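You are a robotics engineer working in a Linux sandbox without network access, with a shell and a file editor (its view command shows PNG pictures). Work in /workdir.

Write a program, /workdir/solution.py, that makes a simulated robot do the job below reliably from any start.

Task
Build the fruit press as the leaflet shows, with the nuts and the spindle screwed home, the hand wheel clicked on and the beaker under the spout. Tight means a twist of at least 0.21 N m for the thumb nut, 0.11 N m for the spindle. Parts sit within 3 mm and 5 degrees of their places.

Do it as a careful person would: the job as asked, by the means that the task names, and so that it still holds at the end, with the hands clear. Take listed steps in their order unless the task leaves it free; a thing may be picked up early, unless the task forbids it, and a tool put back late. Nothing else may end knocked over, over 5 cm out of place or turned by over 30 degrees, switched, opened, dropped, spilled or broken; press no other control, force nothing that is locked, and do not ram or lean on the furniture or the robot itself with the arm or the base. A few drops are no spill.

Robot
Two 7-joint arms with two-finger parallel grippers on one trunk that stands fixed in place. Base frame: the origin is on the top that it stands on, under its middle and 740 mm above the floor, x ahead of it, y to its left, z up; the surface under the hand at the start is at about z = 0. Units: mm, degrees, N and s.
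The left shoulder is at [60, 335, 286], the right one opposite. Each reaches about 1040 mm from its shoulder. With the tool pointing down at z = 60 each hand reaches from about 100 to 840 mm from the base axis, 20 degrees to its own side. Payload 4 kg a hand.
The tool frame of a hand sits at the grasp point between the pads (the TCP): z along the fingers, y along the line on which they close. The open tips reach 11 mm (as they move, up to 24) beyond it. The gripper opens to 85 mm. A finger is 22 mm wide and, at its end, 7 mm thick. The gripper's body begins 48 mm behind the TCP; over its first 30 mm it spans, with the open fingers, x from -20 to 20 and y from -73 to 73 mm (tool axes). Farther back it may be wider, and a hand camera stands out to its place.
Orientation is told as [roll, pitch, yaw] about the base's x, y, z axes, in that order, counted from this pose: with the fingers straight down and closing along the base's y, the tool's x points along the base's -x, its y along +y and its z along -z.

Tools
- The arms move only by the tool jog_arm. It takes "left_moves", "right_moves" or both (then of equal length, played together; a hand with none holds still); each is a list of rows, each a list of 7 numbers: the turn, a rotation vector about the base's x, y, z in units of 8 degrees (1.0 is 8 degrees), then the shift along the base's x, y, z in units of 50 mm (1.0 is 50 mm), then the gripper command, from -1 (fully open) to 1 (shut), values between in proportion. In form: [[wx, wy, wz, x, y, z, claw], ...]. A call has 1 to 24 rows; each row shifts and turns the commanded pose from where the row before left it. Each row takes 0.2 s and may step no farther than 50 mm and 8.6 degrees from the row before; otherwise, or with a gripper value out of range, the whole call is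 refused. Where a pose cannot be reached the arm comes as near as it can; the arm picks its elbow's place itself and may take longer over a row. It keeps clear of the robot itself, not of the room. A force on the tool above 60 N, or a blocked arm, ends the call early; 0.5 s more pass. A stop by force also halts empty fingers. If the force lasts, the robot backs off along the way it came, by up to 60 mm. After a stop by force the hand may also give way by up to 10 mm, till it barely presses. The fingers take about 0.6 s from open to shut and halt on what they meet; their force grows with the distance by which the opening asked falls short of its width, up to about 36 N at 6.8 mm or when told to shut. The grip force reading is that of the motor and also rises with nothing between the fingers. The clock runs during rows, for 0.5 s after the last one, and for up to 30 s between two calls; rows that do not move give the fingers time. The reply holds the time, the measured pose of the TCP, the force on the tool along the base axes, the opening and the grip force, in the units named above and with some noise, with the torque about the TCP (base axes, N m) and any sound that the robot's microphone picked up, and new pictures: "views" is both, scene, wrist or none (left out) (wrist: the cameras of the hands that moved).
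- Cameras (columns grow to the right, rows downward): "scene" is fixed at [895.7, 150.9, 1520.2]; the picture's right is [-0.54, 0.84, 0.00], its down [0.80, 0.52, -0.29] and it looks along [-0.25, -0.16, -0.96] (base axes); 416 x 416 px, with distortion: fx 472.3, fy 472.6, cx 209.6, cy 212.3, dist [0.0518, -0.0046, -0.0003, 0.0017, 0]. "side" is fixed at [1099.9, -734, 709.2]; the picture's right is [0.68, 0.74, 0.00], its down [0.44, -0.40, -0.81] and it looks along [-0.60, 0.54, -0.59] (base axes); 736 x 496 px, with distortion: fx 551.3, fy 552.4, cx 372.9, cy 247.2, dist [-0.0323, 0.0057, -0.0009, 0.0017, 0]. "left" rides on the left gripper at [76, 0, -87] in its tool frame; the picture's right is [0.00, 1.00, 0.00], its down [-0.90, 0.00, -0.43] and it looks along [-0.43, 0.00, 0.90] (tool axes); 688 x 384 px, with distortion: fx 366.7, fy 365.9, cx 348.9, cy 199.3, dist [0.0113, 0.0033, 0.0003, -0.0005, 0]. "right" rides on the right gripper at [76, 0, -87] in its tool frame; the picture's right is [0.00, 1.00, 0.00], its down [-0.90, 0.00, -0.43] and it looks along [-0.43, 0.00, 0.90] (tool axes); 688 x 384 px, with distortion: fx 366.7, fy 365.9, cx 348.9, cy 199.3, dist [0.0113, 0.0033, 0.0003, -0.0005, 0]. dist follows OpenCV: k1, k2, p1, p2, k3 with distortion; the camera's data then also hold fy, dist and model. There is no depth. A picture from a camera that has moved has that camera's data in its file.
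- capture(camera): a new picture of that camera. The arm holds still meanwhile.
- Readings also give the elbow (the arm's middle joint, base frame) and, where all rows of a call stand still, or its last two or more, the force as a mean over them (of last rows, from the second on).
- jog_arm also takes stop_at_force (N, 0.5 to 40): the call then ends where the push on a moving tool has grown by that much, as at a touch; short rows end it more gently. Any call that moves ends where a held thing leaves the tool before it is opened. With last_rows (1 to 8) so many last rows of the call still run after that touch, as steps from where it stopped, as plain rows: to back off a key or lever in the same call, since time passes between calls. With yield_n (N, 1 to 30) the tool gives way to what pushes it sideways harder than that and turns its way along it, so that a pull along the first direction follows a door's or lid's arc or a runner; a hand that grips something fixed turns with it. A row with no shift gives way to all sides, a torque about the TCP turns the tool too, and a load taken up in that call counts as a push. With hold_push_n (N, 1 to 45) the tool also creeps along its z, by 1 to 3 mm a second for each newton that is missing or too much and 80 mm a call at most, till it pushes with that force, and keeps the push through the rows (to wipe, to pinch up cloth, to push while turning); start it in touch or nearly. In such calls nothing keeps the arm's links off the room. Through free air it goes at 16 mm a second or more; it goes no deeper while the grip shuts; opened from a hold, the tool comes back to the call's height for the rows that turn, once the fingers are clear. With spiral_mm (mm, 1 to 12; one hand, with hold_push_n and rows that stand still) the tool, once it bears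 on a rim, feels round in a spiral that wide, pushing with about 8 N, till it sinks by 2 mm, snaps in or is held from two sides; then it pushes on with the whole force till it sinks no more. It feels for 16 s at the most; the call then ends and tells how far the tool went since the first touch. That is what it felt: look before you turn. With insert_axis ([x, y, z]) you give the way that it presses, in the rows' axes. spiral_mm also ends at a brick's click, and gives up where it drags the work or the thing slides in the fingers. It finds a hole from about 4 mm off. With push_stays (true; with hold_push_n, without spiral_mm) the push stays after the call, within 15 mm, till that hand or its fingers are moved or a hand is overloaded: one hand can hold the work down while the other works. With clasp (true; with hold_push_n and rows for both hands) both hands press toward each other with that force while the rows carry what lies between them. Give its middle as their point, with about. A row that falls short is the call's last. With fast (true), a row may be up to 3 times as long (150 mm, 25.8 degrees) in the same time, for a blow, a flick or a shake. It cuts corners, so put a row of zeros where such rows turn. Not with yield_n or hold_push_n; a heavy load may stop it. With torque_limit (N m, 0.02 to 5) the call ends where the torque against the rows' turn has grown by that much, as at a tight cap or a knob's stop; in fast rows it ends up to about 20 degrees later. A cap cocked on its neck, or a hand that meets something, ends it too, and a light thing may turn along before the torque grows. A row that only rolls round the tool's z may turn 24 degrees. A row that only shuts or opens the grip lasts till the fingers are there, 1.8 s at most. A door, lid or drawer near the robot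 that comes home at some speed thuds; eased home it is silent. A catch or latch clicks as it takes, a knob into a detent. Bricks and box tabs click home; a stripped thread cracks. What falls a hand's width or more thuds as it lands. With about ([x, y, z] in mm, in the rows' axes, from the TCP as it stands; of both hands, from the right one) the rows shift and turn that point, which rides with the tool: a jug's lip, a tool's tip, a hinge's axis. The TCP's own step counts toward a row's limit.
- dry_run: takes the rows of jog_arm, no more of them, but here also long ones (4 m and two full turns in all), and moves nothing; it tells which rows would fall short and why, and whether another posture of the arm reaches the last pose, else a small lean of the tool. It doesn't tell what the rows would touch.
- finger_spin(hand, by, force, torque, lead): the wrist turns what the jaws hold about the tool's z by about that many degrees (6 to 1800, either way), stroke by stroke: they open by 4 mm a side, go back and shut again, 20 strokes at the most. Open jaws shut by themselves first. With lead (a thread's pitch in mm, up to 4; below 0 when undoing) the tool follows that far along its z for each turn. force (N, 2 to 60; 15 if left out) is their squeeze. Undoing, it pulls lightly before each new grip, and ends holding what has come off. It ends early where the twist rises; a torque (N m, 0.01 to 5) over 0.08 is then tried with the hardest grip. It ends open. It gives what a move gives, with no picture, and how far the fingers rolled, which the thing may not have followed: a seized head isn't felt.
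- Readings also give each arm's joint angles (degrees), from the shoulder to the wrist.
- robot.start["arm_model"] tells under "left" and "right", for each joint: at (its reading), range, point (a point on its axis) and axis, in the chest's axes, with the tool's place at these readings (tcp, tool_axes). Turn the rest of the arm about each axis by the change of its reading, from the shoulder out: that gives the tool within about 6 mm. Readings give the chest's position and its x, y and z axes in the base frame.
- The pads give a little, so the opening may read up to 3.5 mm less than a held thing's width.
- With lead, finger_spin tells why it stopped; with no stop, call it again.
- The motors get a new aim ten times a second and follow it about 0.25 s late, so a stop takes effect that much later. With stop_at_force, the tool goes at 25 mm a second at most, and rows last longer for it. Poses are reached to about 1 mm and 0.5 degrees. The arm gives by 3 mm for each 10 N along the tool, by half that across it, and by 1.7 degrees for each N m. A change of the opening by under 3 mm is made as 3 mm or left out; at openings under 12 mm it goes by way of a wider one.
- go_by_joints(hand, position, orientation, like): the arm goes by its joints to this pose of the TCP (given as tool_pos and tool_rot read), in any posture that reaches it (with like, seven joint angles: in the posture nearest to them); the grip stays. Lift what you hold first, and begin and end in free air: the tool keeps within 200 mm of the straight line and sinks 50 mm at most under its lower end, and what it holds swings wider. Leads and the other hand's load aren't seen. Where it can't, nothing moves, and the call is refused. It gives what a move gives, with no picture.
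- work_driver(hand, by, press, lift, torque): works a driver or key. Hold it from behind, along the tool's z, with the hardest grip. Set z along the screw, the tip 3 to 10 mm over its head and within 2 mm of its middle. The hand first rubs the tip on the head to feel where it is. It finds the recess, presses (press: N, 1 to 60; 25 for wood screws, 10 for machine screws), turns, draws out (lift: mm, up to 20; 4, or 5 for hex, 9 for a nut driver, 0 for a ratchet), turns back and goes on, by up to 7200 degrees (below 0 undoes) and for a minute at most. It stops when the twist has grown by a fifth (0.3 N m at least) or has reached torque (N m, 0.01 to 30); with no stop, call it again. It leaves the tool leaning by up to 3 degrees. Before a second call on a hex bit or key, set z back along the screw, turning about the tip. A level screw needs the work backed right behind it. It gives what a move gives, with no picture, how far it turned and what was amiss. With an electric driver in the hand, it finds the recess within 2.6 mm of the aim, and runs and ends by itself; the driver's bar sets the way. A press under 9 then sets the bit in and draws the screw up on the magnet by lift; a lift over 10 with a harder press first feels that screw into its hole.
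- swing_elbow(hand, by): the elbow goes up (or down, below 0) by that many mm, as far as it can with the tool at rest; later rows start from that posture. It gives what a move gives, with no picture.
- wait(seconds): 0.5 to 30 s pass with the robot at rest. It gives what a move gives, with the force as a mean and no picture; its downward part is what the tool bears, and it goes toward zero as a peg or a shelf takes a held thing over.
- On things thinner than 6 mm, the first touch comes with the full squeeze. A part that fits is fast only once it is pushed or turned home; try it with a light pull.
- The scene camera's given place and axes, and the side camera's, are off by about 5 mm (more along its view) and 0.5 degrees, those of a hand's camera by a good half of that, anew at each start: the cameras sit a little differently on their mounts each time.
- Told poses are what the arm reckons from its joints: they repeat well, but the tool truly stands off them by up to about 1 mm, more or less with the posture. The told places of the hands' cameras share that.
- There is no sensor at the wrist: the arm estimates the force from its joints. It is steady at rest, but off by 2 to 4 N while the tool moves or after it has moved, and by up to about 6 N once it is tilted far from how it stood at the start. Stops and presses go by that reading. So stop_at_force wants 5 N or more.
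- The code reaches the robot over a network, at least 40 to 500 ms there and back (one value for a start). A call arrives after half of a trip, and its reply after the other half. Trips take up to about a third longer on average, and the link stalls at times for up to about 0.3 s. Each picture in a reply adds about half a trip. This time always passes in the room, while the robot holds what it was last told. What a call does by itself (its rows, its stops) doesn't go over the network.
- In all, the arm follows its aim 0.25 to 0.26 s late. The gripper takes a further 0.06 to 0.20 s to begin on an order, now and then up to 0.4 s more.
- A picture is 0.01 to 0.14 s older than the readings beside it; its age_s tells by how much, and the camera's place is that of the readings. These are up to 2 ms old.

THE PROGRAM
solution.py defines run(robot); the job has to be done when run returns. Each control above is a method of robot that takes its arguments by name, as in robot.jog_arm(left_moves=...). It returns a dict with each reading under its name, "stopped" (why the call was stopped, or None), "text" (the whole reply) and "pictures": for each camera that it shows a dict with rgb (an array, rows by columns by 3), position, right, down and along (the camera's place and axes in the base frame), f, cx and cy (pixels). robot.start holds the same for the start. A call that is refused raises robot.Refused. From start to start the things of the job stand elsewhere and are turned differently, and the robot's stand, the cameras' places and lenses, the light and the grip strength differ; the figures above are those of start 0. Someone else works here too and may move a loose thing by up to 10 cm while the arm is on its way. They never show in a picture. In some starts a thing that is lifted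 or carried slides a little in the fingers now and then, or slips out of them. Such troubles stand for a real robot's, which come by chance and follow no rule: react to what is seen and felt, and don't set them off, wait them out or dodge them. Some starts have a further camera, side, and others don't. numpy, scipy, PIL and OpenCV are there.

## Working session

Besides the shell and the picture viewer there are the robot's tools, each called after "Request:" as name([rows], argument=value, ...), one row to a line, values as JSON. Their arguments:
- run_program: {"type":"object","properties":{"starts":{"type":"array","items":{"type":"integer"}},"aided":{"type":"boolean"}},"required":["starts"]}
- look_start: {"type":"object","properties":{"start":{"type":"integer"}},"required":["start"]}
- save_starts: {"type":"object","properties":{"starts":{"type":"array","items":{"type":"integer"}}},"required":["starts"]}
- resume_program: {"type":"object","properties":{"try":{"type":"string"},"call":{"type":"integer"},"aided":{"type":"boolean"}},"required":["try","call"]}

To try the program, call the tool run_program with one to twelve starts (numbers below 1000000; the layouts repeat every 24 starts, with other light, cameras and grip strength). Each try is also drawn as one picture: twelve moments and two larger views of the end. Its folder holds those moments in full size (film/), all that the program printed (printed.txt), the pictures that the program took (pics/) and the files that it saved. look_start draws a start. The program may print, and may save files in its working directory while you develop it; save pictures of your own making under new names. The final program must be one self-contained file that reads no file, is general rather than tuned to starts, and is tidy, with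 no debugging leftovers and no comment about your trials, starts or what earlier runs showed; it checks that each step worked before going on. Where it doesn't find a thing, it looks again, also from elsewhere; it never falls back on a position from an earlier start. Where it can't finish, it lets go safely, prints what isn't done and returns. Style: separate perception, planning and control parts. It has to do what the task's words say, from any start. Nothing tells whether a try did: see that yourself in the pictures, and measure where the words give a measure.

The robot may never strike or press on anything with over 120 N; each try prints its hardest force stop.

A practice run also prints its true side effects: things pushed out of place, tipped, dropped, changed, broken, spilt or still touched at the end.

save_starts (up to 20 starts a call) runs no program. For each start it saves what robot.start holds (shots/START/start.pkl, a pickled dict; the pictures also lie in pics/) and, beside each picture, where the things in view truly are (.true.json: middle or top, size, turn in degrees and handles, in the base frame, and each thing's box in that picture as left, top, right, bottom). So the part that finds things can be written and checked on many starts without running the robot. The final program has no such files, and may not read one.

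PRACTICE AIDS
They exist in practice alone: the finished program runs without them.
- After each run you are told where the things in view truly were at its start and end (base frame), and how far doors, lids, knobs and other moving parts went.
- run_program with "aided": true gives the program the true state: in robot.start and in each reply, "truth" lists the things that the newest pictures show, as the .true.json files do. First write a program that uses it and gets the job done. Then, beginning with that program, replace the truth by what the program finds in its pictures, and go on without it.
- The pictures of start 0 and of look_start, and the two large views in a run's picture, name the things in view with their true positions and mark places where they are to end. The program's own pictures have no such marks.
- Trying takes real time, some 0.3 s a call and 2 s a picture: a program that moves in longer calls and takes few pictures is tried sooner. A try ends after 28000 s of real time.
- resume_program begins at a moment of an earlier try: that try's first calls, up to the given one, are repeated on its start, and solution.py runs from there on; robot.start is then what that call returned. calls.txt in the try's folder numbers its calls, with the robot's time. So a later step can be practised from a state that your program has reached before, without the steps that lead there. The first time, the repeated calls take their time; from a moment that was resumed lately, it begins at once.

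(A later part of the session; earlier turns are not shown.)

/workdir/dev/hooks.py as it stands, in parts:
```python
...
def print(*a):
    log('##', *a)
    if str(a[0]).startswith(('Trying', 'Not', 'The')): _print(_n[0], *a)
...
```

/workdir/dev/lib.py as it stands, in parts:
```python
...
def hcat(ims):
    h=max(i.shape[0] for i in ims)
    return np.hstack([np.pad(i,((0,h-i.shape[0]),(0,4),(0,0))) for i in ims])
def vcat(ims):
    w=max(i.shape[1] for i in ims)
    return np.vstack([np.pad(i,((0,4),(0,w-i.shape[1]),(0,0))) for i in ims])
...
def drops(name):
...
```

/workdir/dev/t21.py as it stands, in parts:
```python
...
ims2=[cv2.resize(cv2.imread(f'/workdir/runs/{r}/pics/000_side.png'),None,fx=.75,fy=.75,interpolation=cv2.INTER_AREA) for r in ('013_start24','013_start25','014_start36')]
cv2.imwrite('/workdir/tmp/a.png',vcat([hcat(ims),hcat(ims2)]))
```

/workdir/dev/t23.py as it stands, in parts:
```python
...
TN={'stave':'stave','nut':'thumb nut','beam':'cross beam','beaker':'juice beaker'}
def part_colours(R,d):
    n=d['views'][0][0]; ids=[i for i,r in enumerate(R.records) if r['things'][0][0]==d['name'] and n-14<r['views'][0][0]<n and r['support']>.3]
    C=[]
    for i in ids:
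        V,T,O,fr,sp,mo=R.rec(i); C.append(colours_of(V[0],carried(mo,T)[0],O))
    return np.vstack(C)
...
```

```bash
cd /workdir/dev; cat src/60_job.py; cat lib.py; cat t23.py; cat ex7.py
```

```text
# ======================================================================================
# The job: the leaflet's steps in their order.
# ======================================================================================

class Job:
    ATTEMPTS = 7

    def __init__(self, robot):
        self.link = Link(robot)
        self.arms = [Arm(self.link, side) for side in ("left", "right")]
        self.scene = Scene()
        self.base, self.rack, self.block = (self.scene.named(name)[0] for name in ("base", "rack", "block"))
        self.built = []
        self.spots = []         # the places on the table from which parts have been taken
        self.active = None      # the arm that is out over the table
        self.carrying = None    # the transfer whose part has been taken and not yet been seen in its seat

    def obstacles(self, *without):
        return Obstacles(self.scene.known(*without))

    def nearest_arm(self, point):
        return min(self.arms, key=lambda arm: norm(arm.limb.shoulder[:2] - point[:2]))

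    def park(self, arm):
        arm.travel(pose_of(np.r_[arm.limb.shoulder[:2] + [330, 120 * arm.sign], 400, 0, 0, 0]), self.obstacles())

    def use(self, arm):
        if self.active not in (None, arm):
            self.park(self.active)
        self.active = arm

    # ---- Looking

    def view_from(self, arms, target, distance, camera_bearing, obliquity=25.5):
        """A picture of a point, taken by the first of some arms that can; None if none can."""
        for arm in arms:
            tool = plan_view(arm.limb, np.array(target), distance, camera_bearing, self.obstacles(),
                             max(arm.opening, arm.asked), obliquity)
            if tool is not None:
                self.use(arm)
                arm.travel(tool, self.obstacles())
                return arm.look()
        return None

    def begin(self):
        """Takes both hands out of the way and finds the press."""
        for arm in self.arms:
            arm.sail([arm.limb.raised(arm.stance, 400)])
            self.park(arm)
        self.scene.find([self.link.view("scene")], self.base)
        for y in (0, 300, -300, 600, -600):
            if self.base.lost:
                view = self.view_from([self.nearest_arm([550, y])], [550, y, 0], 560, 0, 0)
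                self.scene.find([view] if view else [], self.base)
        if self.base.lost:
            raise Trouble("the press is not to be found")

    def survey(self):
        """Looks over the table round the press, from more and more places, until nothing is lost."""
        views = []
        for x, y, side in ((50, -280, 0), (50, 280, 0), (150, 0, 0), (-60, 380, 90), (-60, -380, -90), (-120, 0, 0)):
            target = moved(self.base.pose, [x, y, 0])
            arms = sorted(self.arms, key=lambda arm: norm(arm.limb.shoulder - target) - 300 * (arm.mount is not None))
            view = self.view_from(arms, target, 560, heading(self.base.pose) + side, 0)
            views += [view] if view else []
            if len(views) >= 2:
                self.scene.update(views)
                if not self.scene.lost():
                    return
        raise Trouble(f"the {self.scene.lost()[0].name} is not to be found")

    def calibrate(self, arm):
        """Measures how an arm's camera sits, by looking at one thing from all sides."""
        if arm.mount is not None:
            return
        arm.grip(85)
        hoops = [hoop for hoop in self.scene.known() if "hoop" in hoop.name and not hoop.host]
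        thing = min([self.base] + hoops, key=lambda thing: abs(norm((thing.middle - arm.limb.shoulder)[:2]) - 450)
                    - 80 * (thing is self.base))
        target = moved(thing.pose, [0, 0, min(thing.shape.middle[2], PLATE_TOP)])
        distance, outward = 330 if thing is self.base else 230, bearing(target - arm.limb.shoulder)
        views = [self.view_from([arm], target, distance * scale, outward + roll, obliquity) for roll, scale, obliquity
                 in ((0, 1.5, 0), (45, 1, 25.5), (135, 1, 25.5), (-135, 1, 25.5), (-45, 1, 25.5))]
        found = calibrate([view for view in views if view], thing, self.scene.known(thing))
        if found is None:
            thing.lost = True
            raise Trouble(f"the {thing.name} is not where it was")
        arm.mount = found[0]
        self.scene.shove(thing, found[1] @ inverse(thing.pose))

    def check_on(self, view, thing, sway):
        if not self.scene.track(view, thing, sway, 0.33 if thing is self.base else 0.42):
            thing.lost = True
            raise Trouble(f"the {thing.name} is not where it was")

    def spot(self, view, part, sway):
        """Places a part that is about to be taken."""
        self.check_on(view, part.host or part, sway)
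        spin = 1 if KINDS[part.name].period else 0
        if part.host and not self.scene.refine(view, part, centre_frame(part), (0.7, sway, 0.3, 0.3, 0.3, spin), 0.3):
            self.scene.lose(part)
            raise Trouble(f"the {part.name} is not where it was")

    def sight(self, arm, plan, doubt):
        """Places the held part in the hand, and the thing that it is to go into."""
        view, part = arm.look(), plan.part
        part.pose = view.hand.pose @ arm.load.pose
        frame = view.hand.pose.copy()
        frame[:3, 3] = moved(part.pose, plan.grasp.point)
        play = np.array(KINDS[part.name].play)
        if not any(self.scene.refine(view, part, frame, play * [scale, 1, scale, 1, scale, 1], need)
                   for scale, need in ((doubt, 0.5), (3 * doubt, 0.35))):
            raise Trouble(f"the {part.name} is not held as it should be")
        arm.load.pose = inverse(view.hand.pose) @ part.pose
        if plan.host:
            self.check_on(view, plan.host, 1.5)

    # ---- Handling

    def fetch(self, arm, plan):
        """Takes a part and lifts it free."""
        part, grasp = plan.part, plan.grasp
        part.pose = plan.pick
        self.use(arm)
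        arm.asked = min(grasp.width + grasp.spare + 20, 85)
        stance = arm.limb.stance(part.pose @ grasp.tool)
        arm.travel(pose_of(arm.limb.raised(stance, stance[2] + KINDS[part.name].look)), self.obstacles())
        self.spot(arm.look(), part, 5)
        offset, rotation = step_between(plan.pick, part.pose)
        if norm(offset) > 15 or norm(rotation) > 15:
            raise Trouble(f"the {part.name} has been moved")
        arm.asked = grasp.width + grasp.spare
        above = moved(part.pose, part.shape.corners)[:, 2].max() - moved(part.pose, grasp.point)[2] + 20
        arm.move(shift(z=above) @ part.pose @ grasp.tool)
        self.spot(arm.look(), part, 2)
        arm.settle(shift(z=above) @ part.pose @ grasp.tool, 1.2)
        if arm.feel(part.pose @ grasp.tool, 9, 5):
            arm.rise(above, 10)
            raise Trouble(f"the fingers met something at the {part.name}")
        arm.grip(0)
        print("grip", part.name, arm.opening)
        if abs(arm.opening - grasp.width) > 3.5:
            arm.grip(grasp.width + grasp.spare + 10)
            arm.rise(above, 10)
            raise Trouble(f"the fingers missed the {part.name}")
        arm.load = part.at(inverse(arm.tool) @ part.pose)
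        arm.load.pose[1, 3] = inverse(grasp.tool)[1, 3]
        if not part.host:
            self.spots.append(shift(*part.middle[:2]) @ turn(z=heading(part.pose)))
        part.host, self.carrying = None, plan
        arm.rise(part.lift, 8)

    def insert(self, arm, plan):
        """Brings the held part to its seat, or to where its thread or catch begins."""
        seat = plan.seat
        stop = seat.thread + 3 * seat.clicks

        def tool_at(height, aside=0.0):
            return plan.target(height, aside) @ inverse(arm.load.pose)

        def short():
            return (arm.tool @ arm.load.pose)[2, 3] - plan.target(stop)[2, 3]

        for attempt in range(4):
            arm.travel(tool_at(seat.hover, seat.aside), self.obstacles(plan.part))
            self.sight(arm, plan, 1 + min(attempt, 1))
            arm.sail([arm.stance_of(tool_at(height, seat.aside)) for height in (seat.hover - 4, seat.entry + 5)], 25)
            if seat.aside and arm.feel(tool_at(5), 8, 4):
                arm.move(tool_at(seat.hover, seat.aside + 6), 8)
                continue
            arm.settle(tool_at(seat.entry + 5))
            touched = seat.entry > stop + 25 and arm.feel(tool_at(stop + 6), 9, 5)
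            touched = arm.feel(tool_at(stop - 3), 7, 2) or touched
            print("touched", touched, round(short(), 1))
            if short() > 1.5:
                arm.feel(tool_at(stop - 9), 13, 2.5)
                print("pushed", round(short(), 1))
            allowed = min(3.5, (seat.entry - stop) * 0.6) if seat.entry else 3.5
            if short() > allowed and attempt and seat.entry:
                arm.grope(3, 12)
                print("groped", round(short(), 1))
            if short() <= allowed:
                return
            arm.rise(max(seat.entry + 8 - stop - short(), 8), 8)
            arm.move(tool_at(seat.entry + 8, seat.aside), 8)
        raise Trouble(f"the {seat.name} does not go into its place")

    def screw(self, arm, plan):
        """Screws the held part home. Backs it out again if it jams on the way."""
        seat = plan.seat
        needed = seat.thread / seat.pitch * 360
        arm.load = None
        turned, jams = 0.0, 0
        while turned < needed + 1500 and jams < 3:
            rolled, risen = arm.spin(1800 if turned else 480, seat.pitch, 0.3)
            turned += max(rolled, 1)
            if risen and turned > needed - 600:
                arm.spin(40, seat.pitch, seat.torque)
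                return
            jams += risen
            if turned < 600:
                centred = plan.target(seat.thread - turned / 360 * seat.pitch) @ plan.grasp.tool
                arm.sail([np.r_[centred[:3, 3], 0, 0, arm.stance[5]]], 5)
        raise Trouble(f"the {seat.name} does not screw home")

    def click(self, arm, plan):
        """Presses the held part on until its catch takes."""
        self.link.heard = ""
        for force in (30, 38):
            arm.feel(shift(z=-0.8 * force) @ arm.tool, force, 3)
            arm.aim = shift(z=-0.6 * max(arm.reading("contact_force")[2], 0)) @ arm.tool
            if "snap" in self.link.heard or "click" in self.link.heard:
                arm.move(arm.tool, 5)
                return
        raise Trouble(f"the {plan.seat.name} does not click on")

    def release(self, arm, plan):
        arm.load = None
        arm.grip(plan.grasp.width + plan.grasp.spare)
        away = plan.target(max(plan.seat.entry, 30), 1.25 * plan.seat.aside)[:3, 3] - plan.target()[:3, 3]
        arm.move(shift(*away) @ arm.aim, 15)

    def confirm(self, arm, plan):
        """Looks whether a part stands in its seat, or where near it."""
        part, seat, kind = plan.part, plan.seat, KINDS[plan.part.name]
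        self.carrying = None
        part.pose, part.host, part.lift = plan.target(), plan.host, seat.hover
        arm.sail([arm.limb.raised(arm.stance, (part.pose @ plan.grasp.tool)[2, 3] + kind.look)])
        view, spin = arm.look(), 1.5 * bool(kind.period)
        starts = [shift(z=height) for height in np.arange(0, seat.entry + 8, 12)]
        if not (self.scene.refine(view, part, centre_frame(part), (2, 2, 2, 1.5, 1.5, spin), 0.5)
                or self.scene.refine(view, part, centre_frame(part), (4, 4, 4, 4, 4, 3 * spin), 0.35, starts)):
            self.scene.lose(part)
            raise Trouble(f"the {part.name} is not to be seen in its place")
        middle = shift(*part.shape.middle)
        offset, rotation = step_between(plan.target() @ middle, part.pose @ middle)
        print("seated", part.name, offset.round(1), rotation.round(1))
        if norm(offset * [1, 1, 0.7]) > 4 or norm(rotation) > 4.5:
            raise Trouble(f"the {part.name} does not sit right")
        part.pose = plan.target()

    def deliver(self, arm, plan):
        self.carrying = plan
        self.insert(arm, plan)
        if plan.seat.thread:
            self.screw(arm, plan)
        if plan.seat.clicks:
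            self.click(arm, plan)
        self.release(arm, plan)
        self.confirm(arm, plan)
        if plan.host is self.base:
            self.built.append(plan.part)

    # ---- Deciding

    def best_plan(self, arms, parts, host, seat):
        """The arm and the plan that bring one of some parts to a seat most easily, or None."""
        choices = [(arm, plan_transfer(arm.limb, part, host, seat, self.obstacles(part)))
                   for arm, part in product(arms, parts)]
        return min((choice for choice in choices if choice[1]), default=None,
                   key=lambda choice: choice[1].cost + 2 * (choice[0].mount is None))

    def spare_seats(self, part):
        """The free places where a part can wait, each as a host and a seat."""
        places = {"stave": [(self.rack, seat) for seat in RACK_SEATS], "spindle": [(self.block, BLOCK_SEAT)]}.get(
            part.name, [(None, Seat(part.name, spot, 0, 30)) for spot in self.spots])
        return [(host, seat) for host, seat in places
                if self.obstacles(part, host).gap(part.shape, frame_of(host) @ seat.pose) > 12]

    def choose(self, seat):
        """The next transfer: of a part to its seat, or to a place from where it can be taken there."""
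        builder = self.nearest_arm(self.base.middle)
        self.calibrate(builder)
        arms = [builder] if seat.name == "stave" else self.arms
        parts = [part for part in self.scene.known(*self.built) if part.name == seat.name]
        parts.sort(key=lambda part: (part.host is not self.base, -norm(part.middle - builder.limb.shoulder)))
        for part in parts:
            choice = self.best_plan(arms, [part], self.base, seat)
            if choice:
                return choice
        for part in parts:
            for host, spare in sorted(self.spare_seats(part), key=lambda place: norm(
                    (frame_of(place[0]) @ place[1].pose)[:3, 3] - builder.limb.shoulder)):
                waiting = replace(part, pose=frame_of(host) @ spare.pose, lift=spare.hover)
                if any(plan_transfer(arm.limb, waiting, self.base, seat, self.obstacles(part)) for arm in arms):
                    choice = self.best_plan(self.arms, [part], host, spare)
                    if choice:
                        return choice
        raise Trouble(f"no arm can take the {seat.name} to its place")

    def empty_hand(self):
        """After a trouble: puts down a part that is still held, or looks for one that is not."""
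        arm, plan = self.active, self.carrying
        if arm.load and arm.opening > plan.grasp.width - 4:
            plans = [plan_placing(arm.limb, plan.part, plan.grasp, host, seat, self.obstacles(plan.part))
                     for host, seat in self.spare_seats(plan.part) if not (host and host.lost)]
            if not any(plans):
                raise Trouble(f"there is no place to put the {plan.part.name} down")
< truncated lines 299-318 >
...             self.survey()
                    arm, plan = self.choose(seat)
                    self.calibrate(arm)
                    print("PLAN", plan.part.name, arm.side, round(plan.cost, 2), plan.grasp.width, plan.grasp.cost)
                    self.fetch(arm, plan)
                    self.deliver(arm, plan)
                if len(self.built) > count:
                    return
            except Trouble as trouble:
                print(f"Trying again, as {trouble}.")
        raise Trouble(f"the {seat.name} could not be put in its place")

    def run(self):
        if not self.built:
            self.begin()
        for seat in STEPS[len(self.built):]:
            self.install(seat)
        self.park(self.active)


def run(robot):
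    Job(robot).run()
import glob,json,pickle,sys,time,re,os
import builtins
for _f in sorted(glob.glob('/workdir/dev/src/[0-9]*.py')): exec(compile(open(_f).read(),_f,'exec'))
np.set_printoptions(suppress=True,precision=2,linewidth=170)
def picture(f):
    f=f[:-4] if f.endswith('.png') else f
    p=json.load(open(f+'.json')); p['rgb']=cv2.imread(f+'.png')[...,::-1].copy(); return p
def load(f,mount=np.eye(4),opening=85):
    v=View(picture(f),mount)
    if 'left' in f or 'right' in f: v.hand=Thing('hand',hand_shape(opening),v.told@inverse(CAMERA_IN_TOOL))
    return v
def truth(folder):
    T={}
    for f in glob.glob(folder+'/000_*.true.json'):
        d=json.load(open(f)); d=d if isinstance(d,list) else d.get('things',d)
        for t in d: T[(t['name'],tuple(t['centre']))]=t
    return list(T.values())
def wire(v,things,scale=2,box=None):
    """picture with the outlines that ray casting predicts"""
    h,w=v.rgb.shape[:2]; x0,y0,x1,y1=box or (0,0,w,h)
    U,V=np.meshgrid(np.arange(x0*scale,x1*scale),np.arange(y0*scale,y1*scale))
    px=np.c_[(U.ravel()+.5)/scale-.5,(V.ravel()+.5)/scale-.5]
    out=[v.cast(things,px[i:i+100000]) for i in range(0,len(px),100000)]
    d,n,m=(np.concatenate(x) for x in zip(*out)); d=d.reshape(U.shape); n=n.reshape(*U.shape,3); m=m.reshape(U.shape)
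    e=np.zeros(U.shape,bool)
    e[:,1:]|=(m[:,1:]!=m[:,:-1])|((n[:,1:]*n[:,:-1]).sum(2)<.88)|(np.abs(d[:,1:]-d[:,:-1])>5)
    e[1:]|=(m[1:]!=m[:-1])|((n[1:]*n[:-1]).sum(2)<.88)|(np.abs(d[1:]-d[:-1])>5)
    im=cv2.resize(v.rgb[y0:y1,x0:x1,::-1],None,fx=scale,fy=scale,interpolation=cv2.INTER_CUBIC).clip(0,255).astype(np.uint8)
    im[e&((U+V)%4<2)]=(0,255,0)
    return im
def hcat(ims):
    h=max(i.shape[0] for i in ims)
    return np.hstack([np.pad(i,((0,h-i.shape[0]),(0,4),(0,0))) for i in ims])
def vcat(ims):
    w=max(i.shape[1] for i in ims)
    return np.vstack([np.pad(i,((0,4),(0,w-i.shape[1]),(0,0))) for i in ims])
M21=nudge([-0.06,3.4,3.26,0.09,-0.25,0.11])
P21=shift(504,252.07)@turn(z=9.5)
def truth_things(items):
    out=[]
    for t in items:
        n,(x,y,z),a=t['name'],t['centre'],t.get('yaw',0) or 0
        if n=='fruit press base': out.append(Thing('base',BASE,shift(x,y)@turn(z=a-90)@shift(-28.5)))
        elif n=='stave': out.append(Thing('stave',STAVE,shift(x,y,z-51)@turn(z=a+90)))
        elif n=='cross beam': out.append(Thing('beam',BEAM,shift(x,y,z-10)@turn(z=a+90)))
        elif n=='black hoop': out.append(Thing(n,BLACK_HOOP,shift(x,y,z-8)@turn(z=a-90)))
        elif n=='brass hoop': out.append(Thing(n,BRASS_HOOP,shift(x,y,z-8)@turn(z=a-90)))
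        elif n=='plunger': out.append(Thing(n,PLUNGER,shift(x,y,z-51)))
        elif n=='thumb nut': out.append(Thing('nut',NUT,shift(x,y,z-12)))
        elif n=='juice beaker': out.append(Thing('beaker',BEAKER,shift(x,y,z-24)))
    st=[t for t in out if t.name=='stave']
    if len(st)==8:
        c=np.mean([t.pose[:3,3] for t in st],0); out.append(Thing('rack',RACK,shift(c[0],c[1])@turn(z=heading(st[0].pose))))
    return out
def dots(o,scale=2,box=None,im=None):
    v=o.view; h,w=v.rgb.shape[:2]
    if im is None: im=cv2.resize(v.rgb[...,::-1],None,fx=scale,fy=scale,interpolation=cv2.INTER_CUBIC).clip(0,255).astype(np.uint8)
    if len(o.points):
        off,tr=o.matches(np.zeros(len(o.points)),.8)
        for p,t in zip(o.pixels,tr/o.weights.clip(1e-6)):
            cv2.circle(im,tuple(int(round(x)) for x in (p+.5)*scale-.5),1,(0,255,0) if t>.4 else (255,0,255),-1)
    if box=='auto' and len(o.points):
        a=np.maximum(o.pixels.min(0)-15,0)*scale; b=(o.pixels.max(0)+15)*scale; im=im[int(a[1]):int(b[1]),int(a[0]):int(b[0])]
    return im
def pstr(T): return '(%.2f %.2f %.2f | %.2f %.2f %.2f)'%(*T[:3,3],*Rotation.from_matrix(T[:3,:3]).as_euler('xyz',degrees=True))
from scipy.spatial import cKDTree
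def dimfit(make,p0,views,poses,others=None,sig=(1,1,1,.2,.2,.3),psig=3,rounds=4,first=(4,4,1,0,0,3),show=True):
    """fits the dimensions p0 (dict) of make(p) with a loose pose per view"""
    names=list(p0); p=np.array([p0[k] for k in names],float); start=p.copy()
    mk=lambda p: make(type('P',(),dict(zip(names,p))))
    lines=lambda sh:[np.vstack(x) for x in zip(*(s.lines() for s in sh.solids))]
    poses=[P.copy() for P in poses]; others=others or [[]]*len(views); sig=np.array(sig,float)
    sh=mk(p)
    if first is not None:
        for i,v in enumerate(views): poses[i]=fit([v],[Thing('x',sh,poses[i])],others[i],poses[i]@shift(*sh.middle),first).motion@poses[i]
    pri=np.zeros((len(views),6))
    for rd in range(rounds):
        sh=mk(p); S,E=lines(sh); L=norm(E-S,axis=1); cnt=np.where(L>8.6,np.round(L/2.5),1).astype(int)
        line=np.repeat(np.arange(len(S)),cnt); share=np.concatenate([(np.arange(n)+.5)/n for n in cnt])[:,None]
        pts=S[line]*(1-share)+E[line]*share; tree=cKDTree(pts); D=[]
        for k in range(len(p)):
            q=p.copy(); q[k]+=.01; S2,E2=lines(mk(q)); D.append(((S2[line]*(1-share)+E2[line]*share)-pts)/.01)
        D=np.array(D); n=len(p)+6*len(views); J=[]; O=[]
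        for i,v in enumerate(views):
            o=Outline(v,[Thing('x',sh,poses[i])],others[i],8); fr=poses[i]@shift(*sh.middle); r=o.rates(fr)
            idx=tree.query(moved(inverse(poses[i]),o.points))[1]
            j=np.zeros((len(idx),n)); j[:,:len(p)]=np.einsum('knd,nd->nk',D[:,idx],r[:,:3]); j[:,len(p)+6*i:len(p)+6*i+6]=r*sig
            J.append(j); O.append(o)
        x=np.zeros(n)
        for blur in ((3,2.5,2,1.5) if rd==0 else (2,1.5,1.2,1)) if rd<2 else (1.2,1,.8,.8):
            A=np.diag(np.r_[np.full(len(p),1/psig**2),np.ones(n-len(p))]); b=np.r_[(start-p)/psig**2,-pri.ravel()]; sup=0;ext=0
            for o,j in zip(O,J):
                off,t=o.matches(j@x,blur); A=A+j.T@(j*t[:,None]); b=b+j.T@(off*t); sup+=t.sum(); ext+=o.weights.sum()
            x=np.linalg.solve(A,b)
        p=p+x[:len(p)]; d=x[len(p):].reshape(-1,6); pri+=d
        for i in range(len(views)):
            poses[i]=poses[i]@shift(*sh.middle)@nudge(d[i]*sig)@shift(*-sh.middle)
    sd=np.sqrt(np.diag(np.linalg.inv(A)))
    print('support %.2f'%(sup/ext),' '.join('%s=%.2f(%.2f)'%z for z in zip(names,p,sd)))
    if show:
        for P in poses: print('  ',pstr(P))
    return mk(p),poses
class Run:
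    def __init__(s,name):
        s.dir=glob.glob(f'/workdir/runs/{name}*')[0]; d=pickle.load(open(s.dir+'/dump.pkl','rb')); s.records=d['records']; s.states=d['states']
        s.files=sorted(glob.glob(s.dir+'/pics/*[te].json')); s.files=[f for f in s.files if 'true' not in f]
        s.pos=np.array([json.load(open(f))['position'] for f in s.files]); s.mount=None; s.shots='/workdir/shots/%d/pics'%(int(s.dir.split('start')[-1])%24)
        s.views={v[0]:v for r in s.records for v in r['views']}
    def file(s,n): return s.files[norm(s.pos-s.views[n][1][:3,3],axis=1).argmin()][:-5]
    def view(s,n):
        _,told,pose,hand=s.views[n]; v=View(picture(s.file(n))); v.pose=pose if s.mount is None else told@s.mount; v.number=n
        if hand: v.hand=Thing('hand',hand_shape(round(hand[1])),hand[0])
        return v
    def rec(s,i):
        r=s.records[i]; un=lambda L:[Thing(n,globals()[sh],p) for n,sh,p in L]
        return [s.view(v[0]) for v in r['views']],un(r['things']),un(r['others']),r['frame'],r['spread'],r['motion']
    def find(s,name): return [i for i,r in enumerate(s.records) if r['things'][0][0]==name and r['views'][0][3] is not None and r['views'][0][0]>13]
def crop(v,thing,scale=3,pad=14,overlay=None):
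    px=v.project(moved(thing.pose,thing.shape.corners)); h,w=v.rgb.shape[:2]
    x0,y0=np.clip(px.min(0)-pad,0,[w-8,h-8]).astype(int); x1,y1=np.clip(px.max(0)+pad,8,[w,h]).astype(int)
    return wire(v,overlay,scale,(x0,y0,x1,y1)) if overlay else cv2.resize(v.rgb[y0:y1,x0:x1,::-1],None,fx=scale,fy=scale,interpolation=cv2.INTER_CUBIC).clip(0,255).astype(np.uint8)
def recal(R):
    ids=[i for i in R.find('base') if len(R.records[i]['things'])==1 and R.records[i]['spread'][0]==6]
    V=[R.rec(i)[0][0] for i in ids]; _,T,O,*_=R.rec(ids[0]); b=T[0]; b.pose[2,3]=0
    R.mount,b.pose=calibrate(V,b,O); R.base=b; return R
def table_views(Rs,name,shape,period=0,maxn=14,first=(5,5,0,0,0,6),until=None):
    """all views that show a thing still on the table"""
    out=[]
    for R in Rs:
        seen=set(); tr=[t for t in truth_things(truth(R.shots)) if t.name==name]
        for i,r in enumerate(R.records):
            n=r['views'][0][0]
            if n in seen or n<14 or r['views'][0][3] is None: continue
            seen.add(n); V,T,O,fr,sp,mo=R.rec(i); v=V[0]
            for t in T+O:
                if t.name==name and abs(t.pose[2,3])<4:
                    P=t.pose.copy(); P[2,3]=0; P=shift(*P[:3,3])@turn(z=heading(P))
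                    if tr: P=min(tr,key=lambda q:norm(q.pose[:3,3]-P[:3,3])).pose
                    th=Thing(name,shape,P)
                    if v.shows(moved(P,shape.corners)).mean()>.6:
                        oth=[o for o in T+O if o is not t]
                        f=fit([v],[th],oth,centre_frame(th),first if period else first[:3]+(0,0,0))
                        if f.support>.4: out.append((norm(v.pose[:3,3]-P[:3,3]),f.extent,v,f.motion@P,oth))
    out.sort(key=lambda o:-o[1]); return [o[2:] for o in out[:maxn]]
def show(views,shape,fn,n=5,scale=3,name='x'):
    ims=[]
    for v,P,O in views[:n]:
        t=Thing(name,shape,P); o=Outline(v,[t],O,4); ims.append(dots(o,scale,'auto'))
    cv2.imwrite('/workdir/tmp/'+fn,hcat(ims))
def drops(name):
    R=Run(name); D=pickle.load(open(R.dir+'/drops.pkl','rb')); TR=pickle.load(open(R.dir+'/dump.pkl','rb'))['truth']
    for d in D:
        for v in d['views']: R.views[v[0]]=v
        d['V']=[R.view(v[0]) for v in d['views']]
        for v in d['V']: v.doubt=0
        d['K']=[Thing(n,globals()[sh],p) for n,sh,p in d['known']]
        d['truth']=[t for v in d['views'] for t in TR.get(v[0],[])]
    return R,D
from lib import *
import lib
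TN={'stave':'stave','nut':'thumb nut','beam':'cross beam','beaker':'juice beaker'}
def part_colours(R,d):
    n=d['views'][0][0]; ids=[i for i,r in enumerate(R.records) if r['things'][0][0]==d['name'] and n-14<r['views'][0][0]<n and r['support']>.3]
    C=[]
    for i in ids:
        V,T,O,fr,sp,mo=R.rec(i); C.append(colours_of(V[0],carried(mo,T)[0],O))
    return np.vstack(C)
if __name__=='__main__':
  for s in sys.argv[2:]:
    R,D=drops('014_start'+s); extra=[]; ims=[]; res=[]
    for i,d in enumerate(D):
        if sys.argv[1]!='all' and d['name'] not in sys.argv[1].split(','): continue
        t0=time.time(); part=Thing(d['name'],KINDS[d['name']].shape,np.eye(4)); out=[]
        lib.print=lambda *a:out.append(a[1][:4])
        f,P=hunt(d['V'][1:],part,part_colours(R,d),d['K']+extra,d['at'][:3,3]); p=part.at(P)
        tr=[t for t in d['truth'] if t['name']==TN.get(d['name'],d['name'])]
        t=min(tr,key=lambda t:norm(t['centre']-p.middle)) if tr else None
        print(f"{s}.{i} {d['name']:8} sup {f.support:.2f} ext {f.extent:4.0f} mid {p.middle.round()} tilt {angle_between(P[:3,2],[0,0,1]):3.0f} |", f"err {norm(t['centre']-p.middle):.0f} tilt {t.get('tilt')}" if t else '', np.array(out[0]), round(time.time()-t0),'s',flush=True)
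        if f.support>.4: extra.append(p)
        res.append((i,P,f.support))
        v=min(d['V'][1:],key=lambda v:-Outline(v,[p],d['K'],1).weights.sum()); im=crop(v,p,2,14,[p]+d['K']); cv2.putText(im,f'{s}.{i}',(3,14),0,.5,(255,0,255),2); ims.append(im)
    if ims: cv2.imwrite(f'/workdir/tmp/h{s}.png',hcat(ims)); pickle.dump(res,open(f'/workdir/tmp/h{s}.pkl','wb'))
def _experiment(self):
    self.begin(); self.survey()
    rng = np.random.default_rng(int(self.base.pose[0, 3] * 100))
    drops = []
    def drop(arm, plan):
        tool = plan.target(plan.seat.hover, plan.seat.aside) @ inverse(arm.load.pose)
        route = plan_route(arm.limb, arm.stance, arm.limb.stance(tool), self.obstacles(plan.part), arm.opening, arm.load)
        poses = []
        for a, b in zip([arm.stance] + route, route): poses += eased(a, b, 45)
        k = int(rng.integers(0, len(poses)))
        if k > 12: arm.follow(poses[:k - 6]); poses = poses[k - 6:]; k = 6
        chain = [arm.aim] + poses[:k + 4]
        rows = []
        for i, (a, b) in enumerate(zip(chain, chain[1:])):
            o, r = step_between(a, b)
            rows.append([*(r / 8), *(o / 50), 1 if i < k else 1 - 2 * min(plan.grasp.width + 16, 85) / 85])
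        self.link.call('jog_arm', **{arm.side + '_moves': np.round(rows, 5).tolist()})
        at = chain[min(k + 1, len(chain) - 1)] @ arm.load.pose
        arm.take_bearings(); arm.load = self.carrying = None; arm.asked = 85
        self.scene.things.remove(plan.part)
        log('DROP', plan.part.name, at[:3, 3])
        arm.rise(40)
        target = np.r_[at[:2, 3], 40]; out = bearing(target - arm.limb.shoulder)
        views = [self.view_from([arm], target, d, out + b, o) for b, d, o in ((0, 480, 0), (60, 400, 30), (140, 400, 30), (-140, 400, 30), (-60, 400, 30))]
        drops.append(dict(name=plan.part.name, at=at, known=[_pack(t) for t in self.scene.known()],
                          views=[(v.number, v.told, v.pose, (v.hand.pose, 85)) for v in views if v]))
        pickle.dump(drops, open('drops.pkl', 'wb'))
    others = [STEPS[i] for i in rng.permutation([8 + rng.integers(2), 10, 11, 12, 13, 14, 15, 16])[:6]]
    for seat in STEPS[:6] + others:
        try:
            if self.scene.lost():
                for t in self.scene.lost():
                    t.lost = False
                    if t.host is None and t.name in ('stave', 'spindle'): self.scene.things.remove(t)
            arm, plan = self.choose(seat); self.calibrate(arm)
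            self.fetch(arm, plan)
            if seat.name != 'stave' or rng.random() < 0.5: drop(arm, plan)
            else: self.deliver(arm, plan)
        except Trouble as e:
            log('TROUBLE', e)
            arm = self.active; arm.take_bearings(); arm.grip(60); arm.load = None
            if self.carrying and self.carrying.part in self.scene.things: self.scene.things.remove(self.carrying.part)
            self.carrying = None
            try: arm.rise(80)
            except Trouble: pass
Job.run = _experiment
```

```bash
cd /workdir/dev; sed -n 290,325p src/60_job.py; sed -n 277,282p src/30_perception.py; cat lg.sh; cat fake.py; ls /workdir/runs | tr '\n' ' '; df -h /workdir | tail -1
```

```text
    def empty_hand(self):
        """After a trouble: puts down a part that is still held, or looks for one that is not."""
        arm, plan = self.active, self.carrying
        if arm.load and arm.opening > plan.grasp.width - 4:
            plans = [plan_placing(arm.limb, plan.part, plan.grasp, host, seat, self.obstacles(plan.part))
                     for host, seat in self.spare_seats(plan.part) if not (host and host.lost)]
            if not any(plans):
                raise Trouble(f"there is no place to put the {plan.part.name} down")
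            self.deliver(arm, min(filter(None, plans), key=lambda plan: plan.cost))
        elif norm((arm.tool @ inverse(plan.grasp.tool) - plan.target())[:2, 3]) < 25:
            self.release(arm, plan)
            self.confirm(arm, plan)
            if plan.host is self.base and not (plan.seat.thread or plan.seat.clicks):
                self.built.append(plan.part)
        else:
            arm.load = self.carrying = None
            self.scene.lose(plan.part)

    def install(self, seat):
        """Does one step of the leaflet, trying again after a trouble."""
        count = len(self.built)
        for _ in range(self.ATTEMPTS):
            try:
                if self.carrying:
                    self.empty_hand()
                if len(self.built) == count:
                    if self.scene.lost():
                        self.survey()
                    arm, plan = self.choose(seat)
                    self.calibrate(arm)
                    print("PLAN", plan.part.name, arm.side, round(plan.cost, 2), plan.grasp.width, plan.grasp.cost)
                    self.fetch(arm, plan)
                    self.deliver(arm, plan)
                if len(self.built) > count:
                    return
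    points = np.vstack([inside, beside, edges]) - [*middle, 0]
    share = 0.0 if trait is None else 0.4
    weights = np.r_[np.full(len(inside), share / len(inside)), np.full(len(beside), -0.8 * share / len(beside)),
                    np.full(len(edges), (1 - share) / len(edges))].astype(np.float32)
    heights = np.round(points[:, 2] / 3) * 3
    radius = norm(points[:, :2], axis=1).max()
#!/bin/bash
# lg.sh RUN from to : log lines between calls
f=$(ls -d /workdir/runs/$1* | head -1)/log.txt
awk -v a=$2 -v b=$3 '/^[0-9]+ /{n=$1} n>=a&&n<=b' $f | tr -d "'" | sed 's/, /,/g; s/  */ /g; s/\[ /[/g; s/{views: wrist}/LOOK/; s/stop_at_force: /f/' | cut -c1-${4:-200}
"""kinematic stand-in for the robot: checks the planning with true poses, no pictures"""
from lib import *
import lib
class Fake:
    class Refused(Exception): pass
    def __init__(s,st):
        s.start=pickle.load(open(f'/workdir/shots/{st}/start.pkl','rb')); s.r=dict(s.start); s.t=0; s.calls=0; s.job=None; s.worst=[0,0,0]; s.r['text']='heard: snap'
    def jog_arm(s,left_moves=None,right_moves=None,**k):
        side='left' if left_moves else 'right'; rows=left_moves or right_moves; arm=s.job.arms[side=='right']; T=arm.tool; roll=-arm.sign*s.r[side+'_joint angles'][6]
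        assert 1<=len(rows)<=24; stop=None; c=s.job.carrying
        for r in rows:
            r=np.array(r); assert norm(r[:3])*8<=8.6 and norm(r[3:6])<=1
            p=T[:3,3]+r[3:6]*50; T=turn(*r[:3]*8)@T; T[:3,3]=p
            if 'stop_at_force' in k and arm.load:
                d=(T@arm.load.pose)[2,3]-c.target(c.seat.thread)[2,3]
                if d<0: T[2,3]-=d; stop='force'; break
            sp,b,_=arm.limb.posture(T); roll=roll+wrapped(arm.limb.stance(T)[5]-bearing(moved(T,[0,0,-309.5])-arm.limb.shoulder)-roll)
            if s.calls>8: s.worst=np.maximum(s.worst,[sp,b,abs(roll)])
        s.r[side+'_tool_pos']=list(T[:3,3]); s.r[side+'_tool_rot']=list(Rotation.from_matrix((T@turn(y=180))[:3,:3]).as_euler('xyz',degrees=True))
        s.r[side+'_joint angles']=[0]*6+[-arm.sign*roll]; s.r[side+'_grip_width']=max((1-rows[-1][6])*42.5,s.width if arm.asked<1 else 0)
        s.t+=.2*len(rows)+.8; s.calls+=1; s.r['stopped']=stop; return s.r
    def finger_spin(s,by,**k): return {**s.r,'fingers rolled':by,'stopped':'twist' if by>500 else None}
    def capture(s,**k): return dict(s.r,pictures=s.start['pictures'])
def setup(st):
    R=Fake(st); job=R.job=Job(R); T=truth_things(truth(f'/workdir/shots/{st}/pics')); R.width=10
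    B=[t for t in T if t.name=='base'][0].pose
    for n,sh,guess in(('wheel',WHEEL,(100,350)),('block',BLOCK,(-20,355))):
        for k in range(40):
            P=B@shift(guess[0]-8*k,guess[1]+3*k)
            if Obstacles(T).gap(sh,P)>20: break
        T.append(Thing(n,sh,P))
    for t in job.scene.things:
        if not t.host:
            m=next(x for x in T if x.name==t.name); T.remove(m); job.scene.shove(t,m.pose); t.lost=False
    Arm.look=lambda a:type('V',(),dict(hand=Thing('h',None,a.tool),doubt=0))
    lib.fit=lambda *a:Fit(np.eye(4),1,100); Scene.find=lambda *a:None; Scene.track=lambda *a:True; Scene.refine=lambda *a:True
    return R,job
def trial(st):
    R,job=setup(st); out=[]
    lib.calibrate=lambda v,t,o:(out.append('cal%d:%s'%(len(v),t.name[:5])),(np.eye(4),t.pose))[1]
    lib.print=lambda *a:out.append('%s%s%s%d'%(a[1][:2],a[2][0].upper(),'e' if a[4]==32 and a[1]!='beam' else '',round((a[5]-(a[4]==32 and a[1]!='beam'))*15))) if a[0]=='PLAN' else out.append(a[0]) if a[0].startswith(('Try','Not')) else None
    rs=Job.fetch
    def pk(self,arm,plan): R.width=plan.grasp.width; return rs(self,arm,plan)
    Job.fetch=pk; t=time.time()
    try: job.run()
    except Trouble as e: out.append('TROUBLE %s'%e)
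    Job.fetch=rs
    print(st,' '.join(out).replace(' .','.'),'| calls',R.calls,'t',round(R.t),np.round(R.worst),'cpu',round(time.time()-t),flush=True)
if __name__=='__main__':
    for st in sys.argv[1:]: trial(int(st))
003_start21 004_start21 005_start21 006_start1 006_start2 006_start21 006_start4 007_start21 007_start3 008_start3 009_start3 010_start3 011_start3 012_start3 013_start24 013_start25 013_start26 013_start28 013_start29 013_start30 013_start31 013_start32 014_start24 014_start28 014_start33 014_start34 014_start35 014_start36 014_start37 014_start38 014_start39 014_start40 014_start41 014_start42 /dev/vda        252G  2.4G   79G   3% /
```

```bash
cd /workdir/dev; export OMP_NUM_THREADS=1; (timeout 560 python3 t23.py all 24 28 33 36 37 > /workdir/tmp/o1.txt 2>&1 &  timeout 560 python3 t23.py all 38 39 40 41 42 > /workdir/tmp/o2.txt 2>&1; wait); cat /workdir/tmp/o1.txt /workdir/tmp/o2.txt
```

```text
24.0 stave    sup 0.75 ext  388 mid [ 421. -125.  134.] tilt  15 | err 1 tilt 15 [0.14 0.07 0.07 0.03] 11 s
24.1 stave    sup 0.78 ext  260 mid [ 500. -124.   64.] tilt   0 | err 1 tilt 0 [0.27 0.26 0.22 0.22] 10 s
24.2 nut      sup 0.40 ext  150 mid [508.  46.  12.] tilt  76 | err 4 tilt 62 [0.76 0.73 0.72 0.72] 8 s
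24.3 black hoop sup 0.71 ext  842 mid [236.  16.   9.] tilt   0 | err 1 tilt 0 [0.78 0.77 0.74 0.74] 12 s
24.4 nut      sup 0.70 ext  137 mid [510.  42.  13.] tilt  62 | err 2 tilt 62 [0.46 0.44 0.44 0.44] 9 s
24.5 plunger  sup 0.64 ext  518 mid [ 579. -402.   53.] tilt   1 | err 3 tilt 0 [0.69 0.68 0.67 0.67] 9 s
24.6 spindle  sup 0.09 ext  246 mid [ 32. 306.  31.] tilt 167 |  [0.76 0.75 0.75 0.75] 9 s
24.7 wheel    sup 0.11 ext   95 mid [599. 221.  10.] tilt 176 |  [0.36 0.36 0.35 0.35] 10 s
28.0 stave    sup 0.77 ext   12 mid [686. -53.  74.] tilt  28 | err 33 tilt 0 [0.06 0.03 0.03 0.02] 7 s
28.1 stave    sup 0.00 ext    2 mid [435. 646.  68.] tilt  92 | err 270 tilt 90 [0.13 0.13 0.13 0.12] 7 s
28.2 nut      sup 0.64 ext   23 mid [453. 418.  16.] tilt 131 | err 200 tilt 0 [0.01 0.01 0.01 0.01] 7 s
28.3 spindle  sup 0.06 ext  165 mid [259. 170.  30.] tilt 149 |  [0.47 0.47 0.47 0.47] 8 s
28.4 beaker   sup 0.63 ext  218 mid [711. 326.  27.] tilt 175 | err 3 tilt 0 [0.72 0.71 0.7  0.7 ] 8 s
28.5 black hoop sup 0.68 ext  862 mid [506. 490.   8.] tilt   0 | err 0 tilt 0 [0.76 0.75 0.75 0.75] 9 s
28.6 nut      sup 0.76 ext  184 mid [647. 467.  13.] tilt   3 | err 1 tilt 0 [0.89 0.88 0.87 0.87] 6 s
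28.7 beam     sup 0.00 ext    0 mid [565. 112. 126.] tilt  73 | err 315 tilt 6 [0. 0. 0. 0.] 5 s
33.0 stave    sup 0.25 ext  284 mid [579. -44.  43.] tilt 145 | err 36 tilt 90 [0.63 0.63 0.62 0.62] 6 s
33.1 stave    sup 0.86 ext  383 mid [602. 391.  13.] tilt  90 | err 1 tilt 90 [0.74 0.73 0.73 0.72] 7 s
33.2 stave    sup 0.16 ext   36 mid [874. -11.  28.] tilt  73 | err 144 tilt 0 [0.24 0.23 0.23 0.23] 6 s
33.3 stave    sup 0.21 ext  290 mid [586. -42.  42.] tilt  34 | err 35 tilt 90 [0.95 0.93 0.93 0.93] 6 s
33.4 nut      sup 0.75 ext  171 mid [665. 514.  11.] tilt   1 | err 1 tilt 0 [0.91 0.9  0.9  0.89] 6 s
33.5 spindle  sup 0.00 ext    0 mid [753. 335.  20.] tilt 109 |  [0.02 0.02 0.01 0.01] 5 s
33.6 wheel    sup 0.81 ext  300 mid [610. 636.  15.] tilt   1 |  [0.32 0.32 0.31 0.3 ] 8 s
33.7 beam     sup 0.00 ext    0 mid [633.  24. 111.] tilt 135 | err 375 tilt 4 [ 0.    0.   -0.02 -0.02] 8 s
33.8 plunger  sup 0.31 ext  349 mid [411.  45.  16.] tilt 100 | err 262 tilt 0 [0.17 0.16 0.16 0.16] 8 s
36.0 stave    sup 0.81 ext  304 mid [ 688. -147.   62.] tilt  27 | err 0 tilt 27 [0.18 0.18 0.15 0.15] 8 s
36.1 stave    sup 0.39 ext  481 mid [515. 242. 104.] tilt  92 | err 7 tilt 90 [0.45 0.44 0.44 0.44] 13 s
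36.2 stave    sup 0.45 ext  484 mid [590. -44.  12.] tilt  89 | err 5 tilt 90 [0.8  0.79 0.79 0.79] 9 s
36.3 stave    sup 0.29 ext  105 mid [555. 237.  48.] tilt  16 | err 64 tilt 90 [0.08 0.07 0.07 0.07] 9 s
36.4 stave    sup 0.58 ext  356 mid [523. 112.  10.] tilt  91 | err 3 tilt 90 [0.78 0.78 0.78 0.78] 7 s
36.5 nut      sup 0.67 ext  176 mid [689. 352.  12.] tilt 180 | err 1 tilt 180 [0.69 0.66 0.65 0.64] 7 s
36.6 beaker   sup 0.74 ext   10 mid [472. -27.  34.] tilt  52 | err 1636 tilt 0 [0.01 0.01 0.01 0.01] 5 s
36.7 nut      sup 0.75 ext  179 mid [610. 516.  12.] tilt   3 | err 0 tilt 0 [0.88 0.85 0.85 0.84] 8 s
36.8 wheel    sup 0.15 ext  179 mid [558. 843.  23.] tilt 137 |  [0.23 0.23 0.23 0.22] 9 s
36.9 spindle  sup 0.15 ext  117 mid [283. 265.  26.] tilt 145 |  [0.54 0.54 0.54 0.54] 7 s
36.10 beam     sup 0.25 ext   22 mid [564. 327. 116.] tilt  83 | err 306 tilt 0 [0.03 0.03 0.03 0.03] 5 s
37.0 stave    sup 0.00 ext    1 mid [431. 106.  24.] tilt  81 | err 156 tilt 0 [0. 0. 0. 0.] 4 s
37.1 stave    sup 0.44 ext  260 mid [599. -25.   7.] tilt 105 | err 11 tilt 101 [0.88 0.88 0.87 0.87] 7 s
37.2 wheel    sup 0.28 ext  193 mid [699. 573.  10.] tilt  30 |  [0.44 0.44 0.44 0.44] 8 s
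37.3 beaker   sup 0.67 ext  252 mid [720. 289.  20.] tilt   1 | err 4 tilt 0 [0.77 0.77 0.76 0.75] 7 s
37.4 nut      sup 0.78 ext  171 mid [658. 510.  10.] tilt   0 | err 2 tilt 0 [0.96 0.96 0.95 0.95] 5 s
37.5 plunger  sup 0.25 ext  163 mid [597. -51.  67.] tilt  45 | err 321 tilt 0 [0.06 0.06 0.06 0.06] 6 s
37.6 spindle  sup 0.16 ext  185 mid [247. 140.   4.] tilt  95 |  [0.63 0.63 0.63 0.63] 6 s
38.0 stave    sup 0.00 ext   15 mid [ 382. -120.   44.] tilt 132 | err 286 tilt 0 [-0.04 -0.08 -0.08 -0.08] 7 s
38.1 stave    sup 0.57 ext   21 mid [727. -99. 107.] tilt  37 | err 50 tilt 0 [0.02 0.01 0.01 0.01] 7 s
38.2 wheel    sup 0.75 ext  257 mid [725. 794.  -2.] tilt   1 |  [0.33 0.32 0.32 0.32] 8 s
38.3 nut      sup 0.70 ext  159 mid [478. 143. 254.] tilt   1 | err 1 tilt 0 [0.25 0.24 0.24 0.24] 8 s
38.4 nut      sup 0.63 ext  185 mid [657. 367.  12.] tilt  33 | err 3 tilt 0 [0.91 0.9  0.9  0.89] 8 s
38.5 beam     sup 0.52 ext   17 mid [526. 349. 114.] tilt  98 | err 306 tilt 0 [0.01 0.01 0.01 0.01] 7 s
39.0 stave    sup 0.00 ext    0 mid [453. 109.  18.] tilt  93 | err 165 tilt 0 [0.03 0.   0.   0.  ] 6 s
39.1 stave    sup 0.38 ext  206 mid [689. 179.   1.] tilt  95 | err 20 tilt 82 [0.59 0.58 0.58 0.58] 10 s
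39.2 stave    sup 0.36 ext  364 mid [699. 183.  25.] tilt  86 | err 15 tilt 82 [0.97 0.97 0.97 0.97] 9 s
39.3 beaker   sup 0.66 ext  312 mid [664. 254.  67.] tilt   0 | err 1 tilt 0 [0.63 0.61 0.61 0.6 ] 8 s
39.4 nut      sup 0.82 ext  167 mid [627. 423.  12.] tilt   1 | err 1 tilt 0 [0.79 0.78 0.78 0.78] 8 s
39.5 wheel    sup 0.30 ext  236 mid [668. 473.  10.] tilt  87 |  [0.53 0.52 0.52 0.52] 8 s
39.6 nut      sup 0.75 ext  145 mid [594. 404.  12.] tilt   1 | err 1 tilt 0 [0.6  0.57 0.57 0.56] 8 s
39.7 plunger  sup 0.81 ext  396 mid [ 621. -237.   27.] tilt 107 | err 3 tilt 108 [0.25 0.23 0.23 0.22] 8 s
40.0 stave    sup 0.74 ext  405 mid [650. 113.   6.] tilt  94 | err 1 tilt 94 [0.97 0.96 0.96 0.95] 9 s
40.1 stave    sup 0.27 ext  257 mid [589.  15.   0.] tilt  83 | err 18 tilt 94 [0.97 0.96 0.96 0.96] 7 s
40.2 brass hoop sup 0.75 ext  723 mid [540. 194. 145.] tilt  62 | err 1 tilt 62 [0.03 0.03 0.01 0.01] 7 s
40.3 wheel    sup 0.14 ext  145 mid [967. 628.  23.] tilt  37 |  [0.18 0.18 0.18 0.18] 6 s
40.4 plunger  sup 0.63 ext  519 mid [ 609. -172.   52.] tilt   1 | err 1 tilt 0 [0.45 0.45 0.44 0.44] 6 s
40.5 nut      sup 0.77 ext  187 mid [670. 488.  13.] tilt   1 | err 2 tilt 0 [0.89 0.88 0.88 0.87] 6 s
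40.6 nut      sup 0.75 ext  178 mid [737. 363.  12.] tilt  63 | err 1 tilt 62 [0.57 0.55 0.54 0.53] 6 s
40.7 beam     sup 0.00 ext    0 mid [709. 540.  91.] tilt  52 | err 369 tilt 8 [0.06 0.05 0.01 0.  ] 7 s
41.0 stave    sup 0.08 ext   32 mid [ 557. -164.   32.] tilt  90 | err 135 tilt 0 [0.14 0.13 0.13 0.12] 7 s
41.1 stave    sup 0.36 ext   43 mid [484. 198. 108.] tilt  94 | err 42 tilt 0 [0.06 0.05 0.04 0.03] 8 s
41.2 stave    sup 0.44 ext   37 mid [ 568. -127.   27.] tilt  94 | err 122 tilt 0 [0.23 0.22 0.22 0.21] 8 s
41.3 stave    sup 0.84 ext  312 mid [670.   1.  27.] tilt  94 | err 2 tilt 94 [0.49 0.48 0.48 0.48] 9 s
41.4 plunger  sup 0.53 ext  235 mid [612. -28.  26.] tilt 109 | err 3 tilt 108 [0.11 0.11 0.11 0.11] 8 s
41.5 beaker   sup 0.61 ext  278 mid [654. 234.  35.] tilt   2 | err 2 tilt 0 [0.37 0.36 0.36 0.36] 9 s
41.6 nut      sup 0.79 ext  175 mid [557. 441.  11.] tilt 179 | err 2 tilt 180 [0.84 0.83 0.83 0.82] 7 s
41.7 beam     sup 0.48 ext  676 mid [648. 432.  15.] tilt  97 | err 8 tilt 180 [ 0.  0.  0. -0.] 12 s
41.8 spindle  sup 0.33 ext  269 mid [561. 588.  12.] tilt  88 |  [0.49 0.48 0.48 0.47] 7 s
41.9 wheel    sup 0.13 ext  143 mid [542. 850.  22.] tilt 122 |  [0.52 0.52 0.51 0.51] 7 s
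42.0 stave    sup 0.51 ext   16 mid [737. 136. 125.] tilt  87 | err 73 tilt 0 [0.01 0.01 0.01 0.01] 6 s
42.1 stave    sup 0.28 ext  203 mid [ 638. -110.   27.] tilt  66 | err 167 tilt 0 [0.07 0.07 0.05 0.05] 8 s
42.2 nut      sup 0.83 ext  161 mid [494. 162. 254.] tilt   0 | err 1 tilt 0 [0.53 0.5  0.5  0.49] 7 s
42.3 black hoop sup 0.78 ext  844 mid [489. 502.   8.] tilt   0 | err 1 tilt 0 [0.8  0.74 0.74 0.73] 10 s
42.4 plunger  sup 0.26 ext  212 mid [682. -56.  20.] tilt 108 | err 144 tilt 0 [0.18 0.18 0.16 0.16] 6 s
42.5 wheel    sup 0.00 ext    0 mid [932. 284.  27.] tilt 131 |  [0.02 0.02 0.02 0.01] 3 s
42.6 spindle  sup 0.40 ext  254 mid [658. 583.  12.] tilt  87 |  [0.36 0.34 0.34 0.29] 8 s
42.7 beam     sup 0.51 ext  665 mid [619. 396.  20.] tilt 111 | err 11 tilt 0 [0.44 0.42 0.41 0.4 ] 11 s
```

```bash
cd /workdir/dev; cat > t24.py <<'EOF'
from t23 import *
ims=[]
for a in sys.argv[1:]:
    s,i=a.split('.'); R,D=drops('014_start'+s); d=D[int(i)]
    tr={(t['name'],tuple(t['centre']),t.get('tilt')) for t in d['truth'] if t['name']==TN.get(d['name'],d['name'])}
    print(a,d['name'],d['at'][:3,3].round(),len(d['V']),[t[1:] for t in tr] if d['name']!='stave' else '', len(part_colours(R,d)), np.median(part_colours(R,d),0))
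    row=[cv2.resize(v.rgb[...,::-1].astype(np.uint8),None,fx=.55,fy=.55,interpolation=cv2.INTER_AREA) for v in d['V'][1:]]
    cv2.putText(row[0],a,(3,14),0,.5,(255,0,255),2); ims.append(hcat(row))
cv2.imwrite('/workdir/tmp/a.png',vcat(ims))
EOF
python3 t24.py 28.7 33.7 36.10 41.7 42.7
```

```text
28.7 beam [617. 403. 280.] 5 [((620.0, 403.0, 20.0), 6)] 3884 [247.96  87.5   80.  ]
33.7 beam [600. 368. 280.] 5 [((610.0, 386.0, 18.0), 4)] 3900 [226.87  85.03  72.  ]
36.10 beam [734. 557. 113.] 5 [((736.0, 557.0, 10.0), 0)] 3738 [201.    62.98  47.88]
41.7 beam [602. 365. 280.] 5 [((651.0, 437.0, 10.0), 180)] 3884 [219.26  59.22  45.11]
42.7 beam [614. 398. 280.] 5 [((619.0, 400.0, 10.0), 0)] 3926 [222.05  87.    80.07]
```

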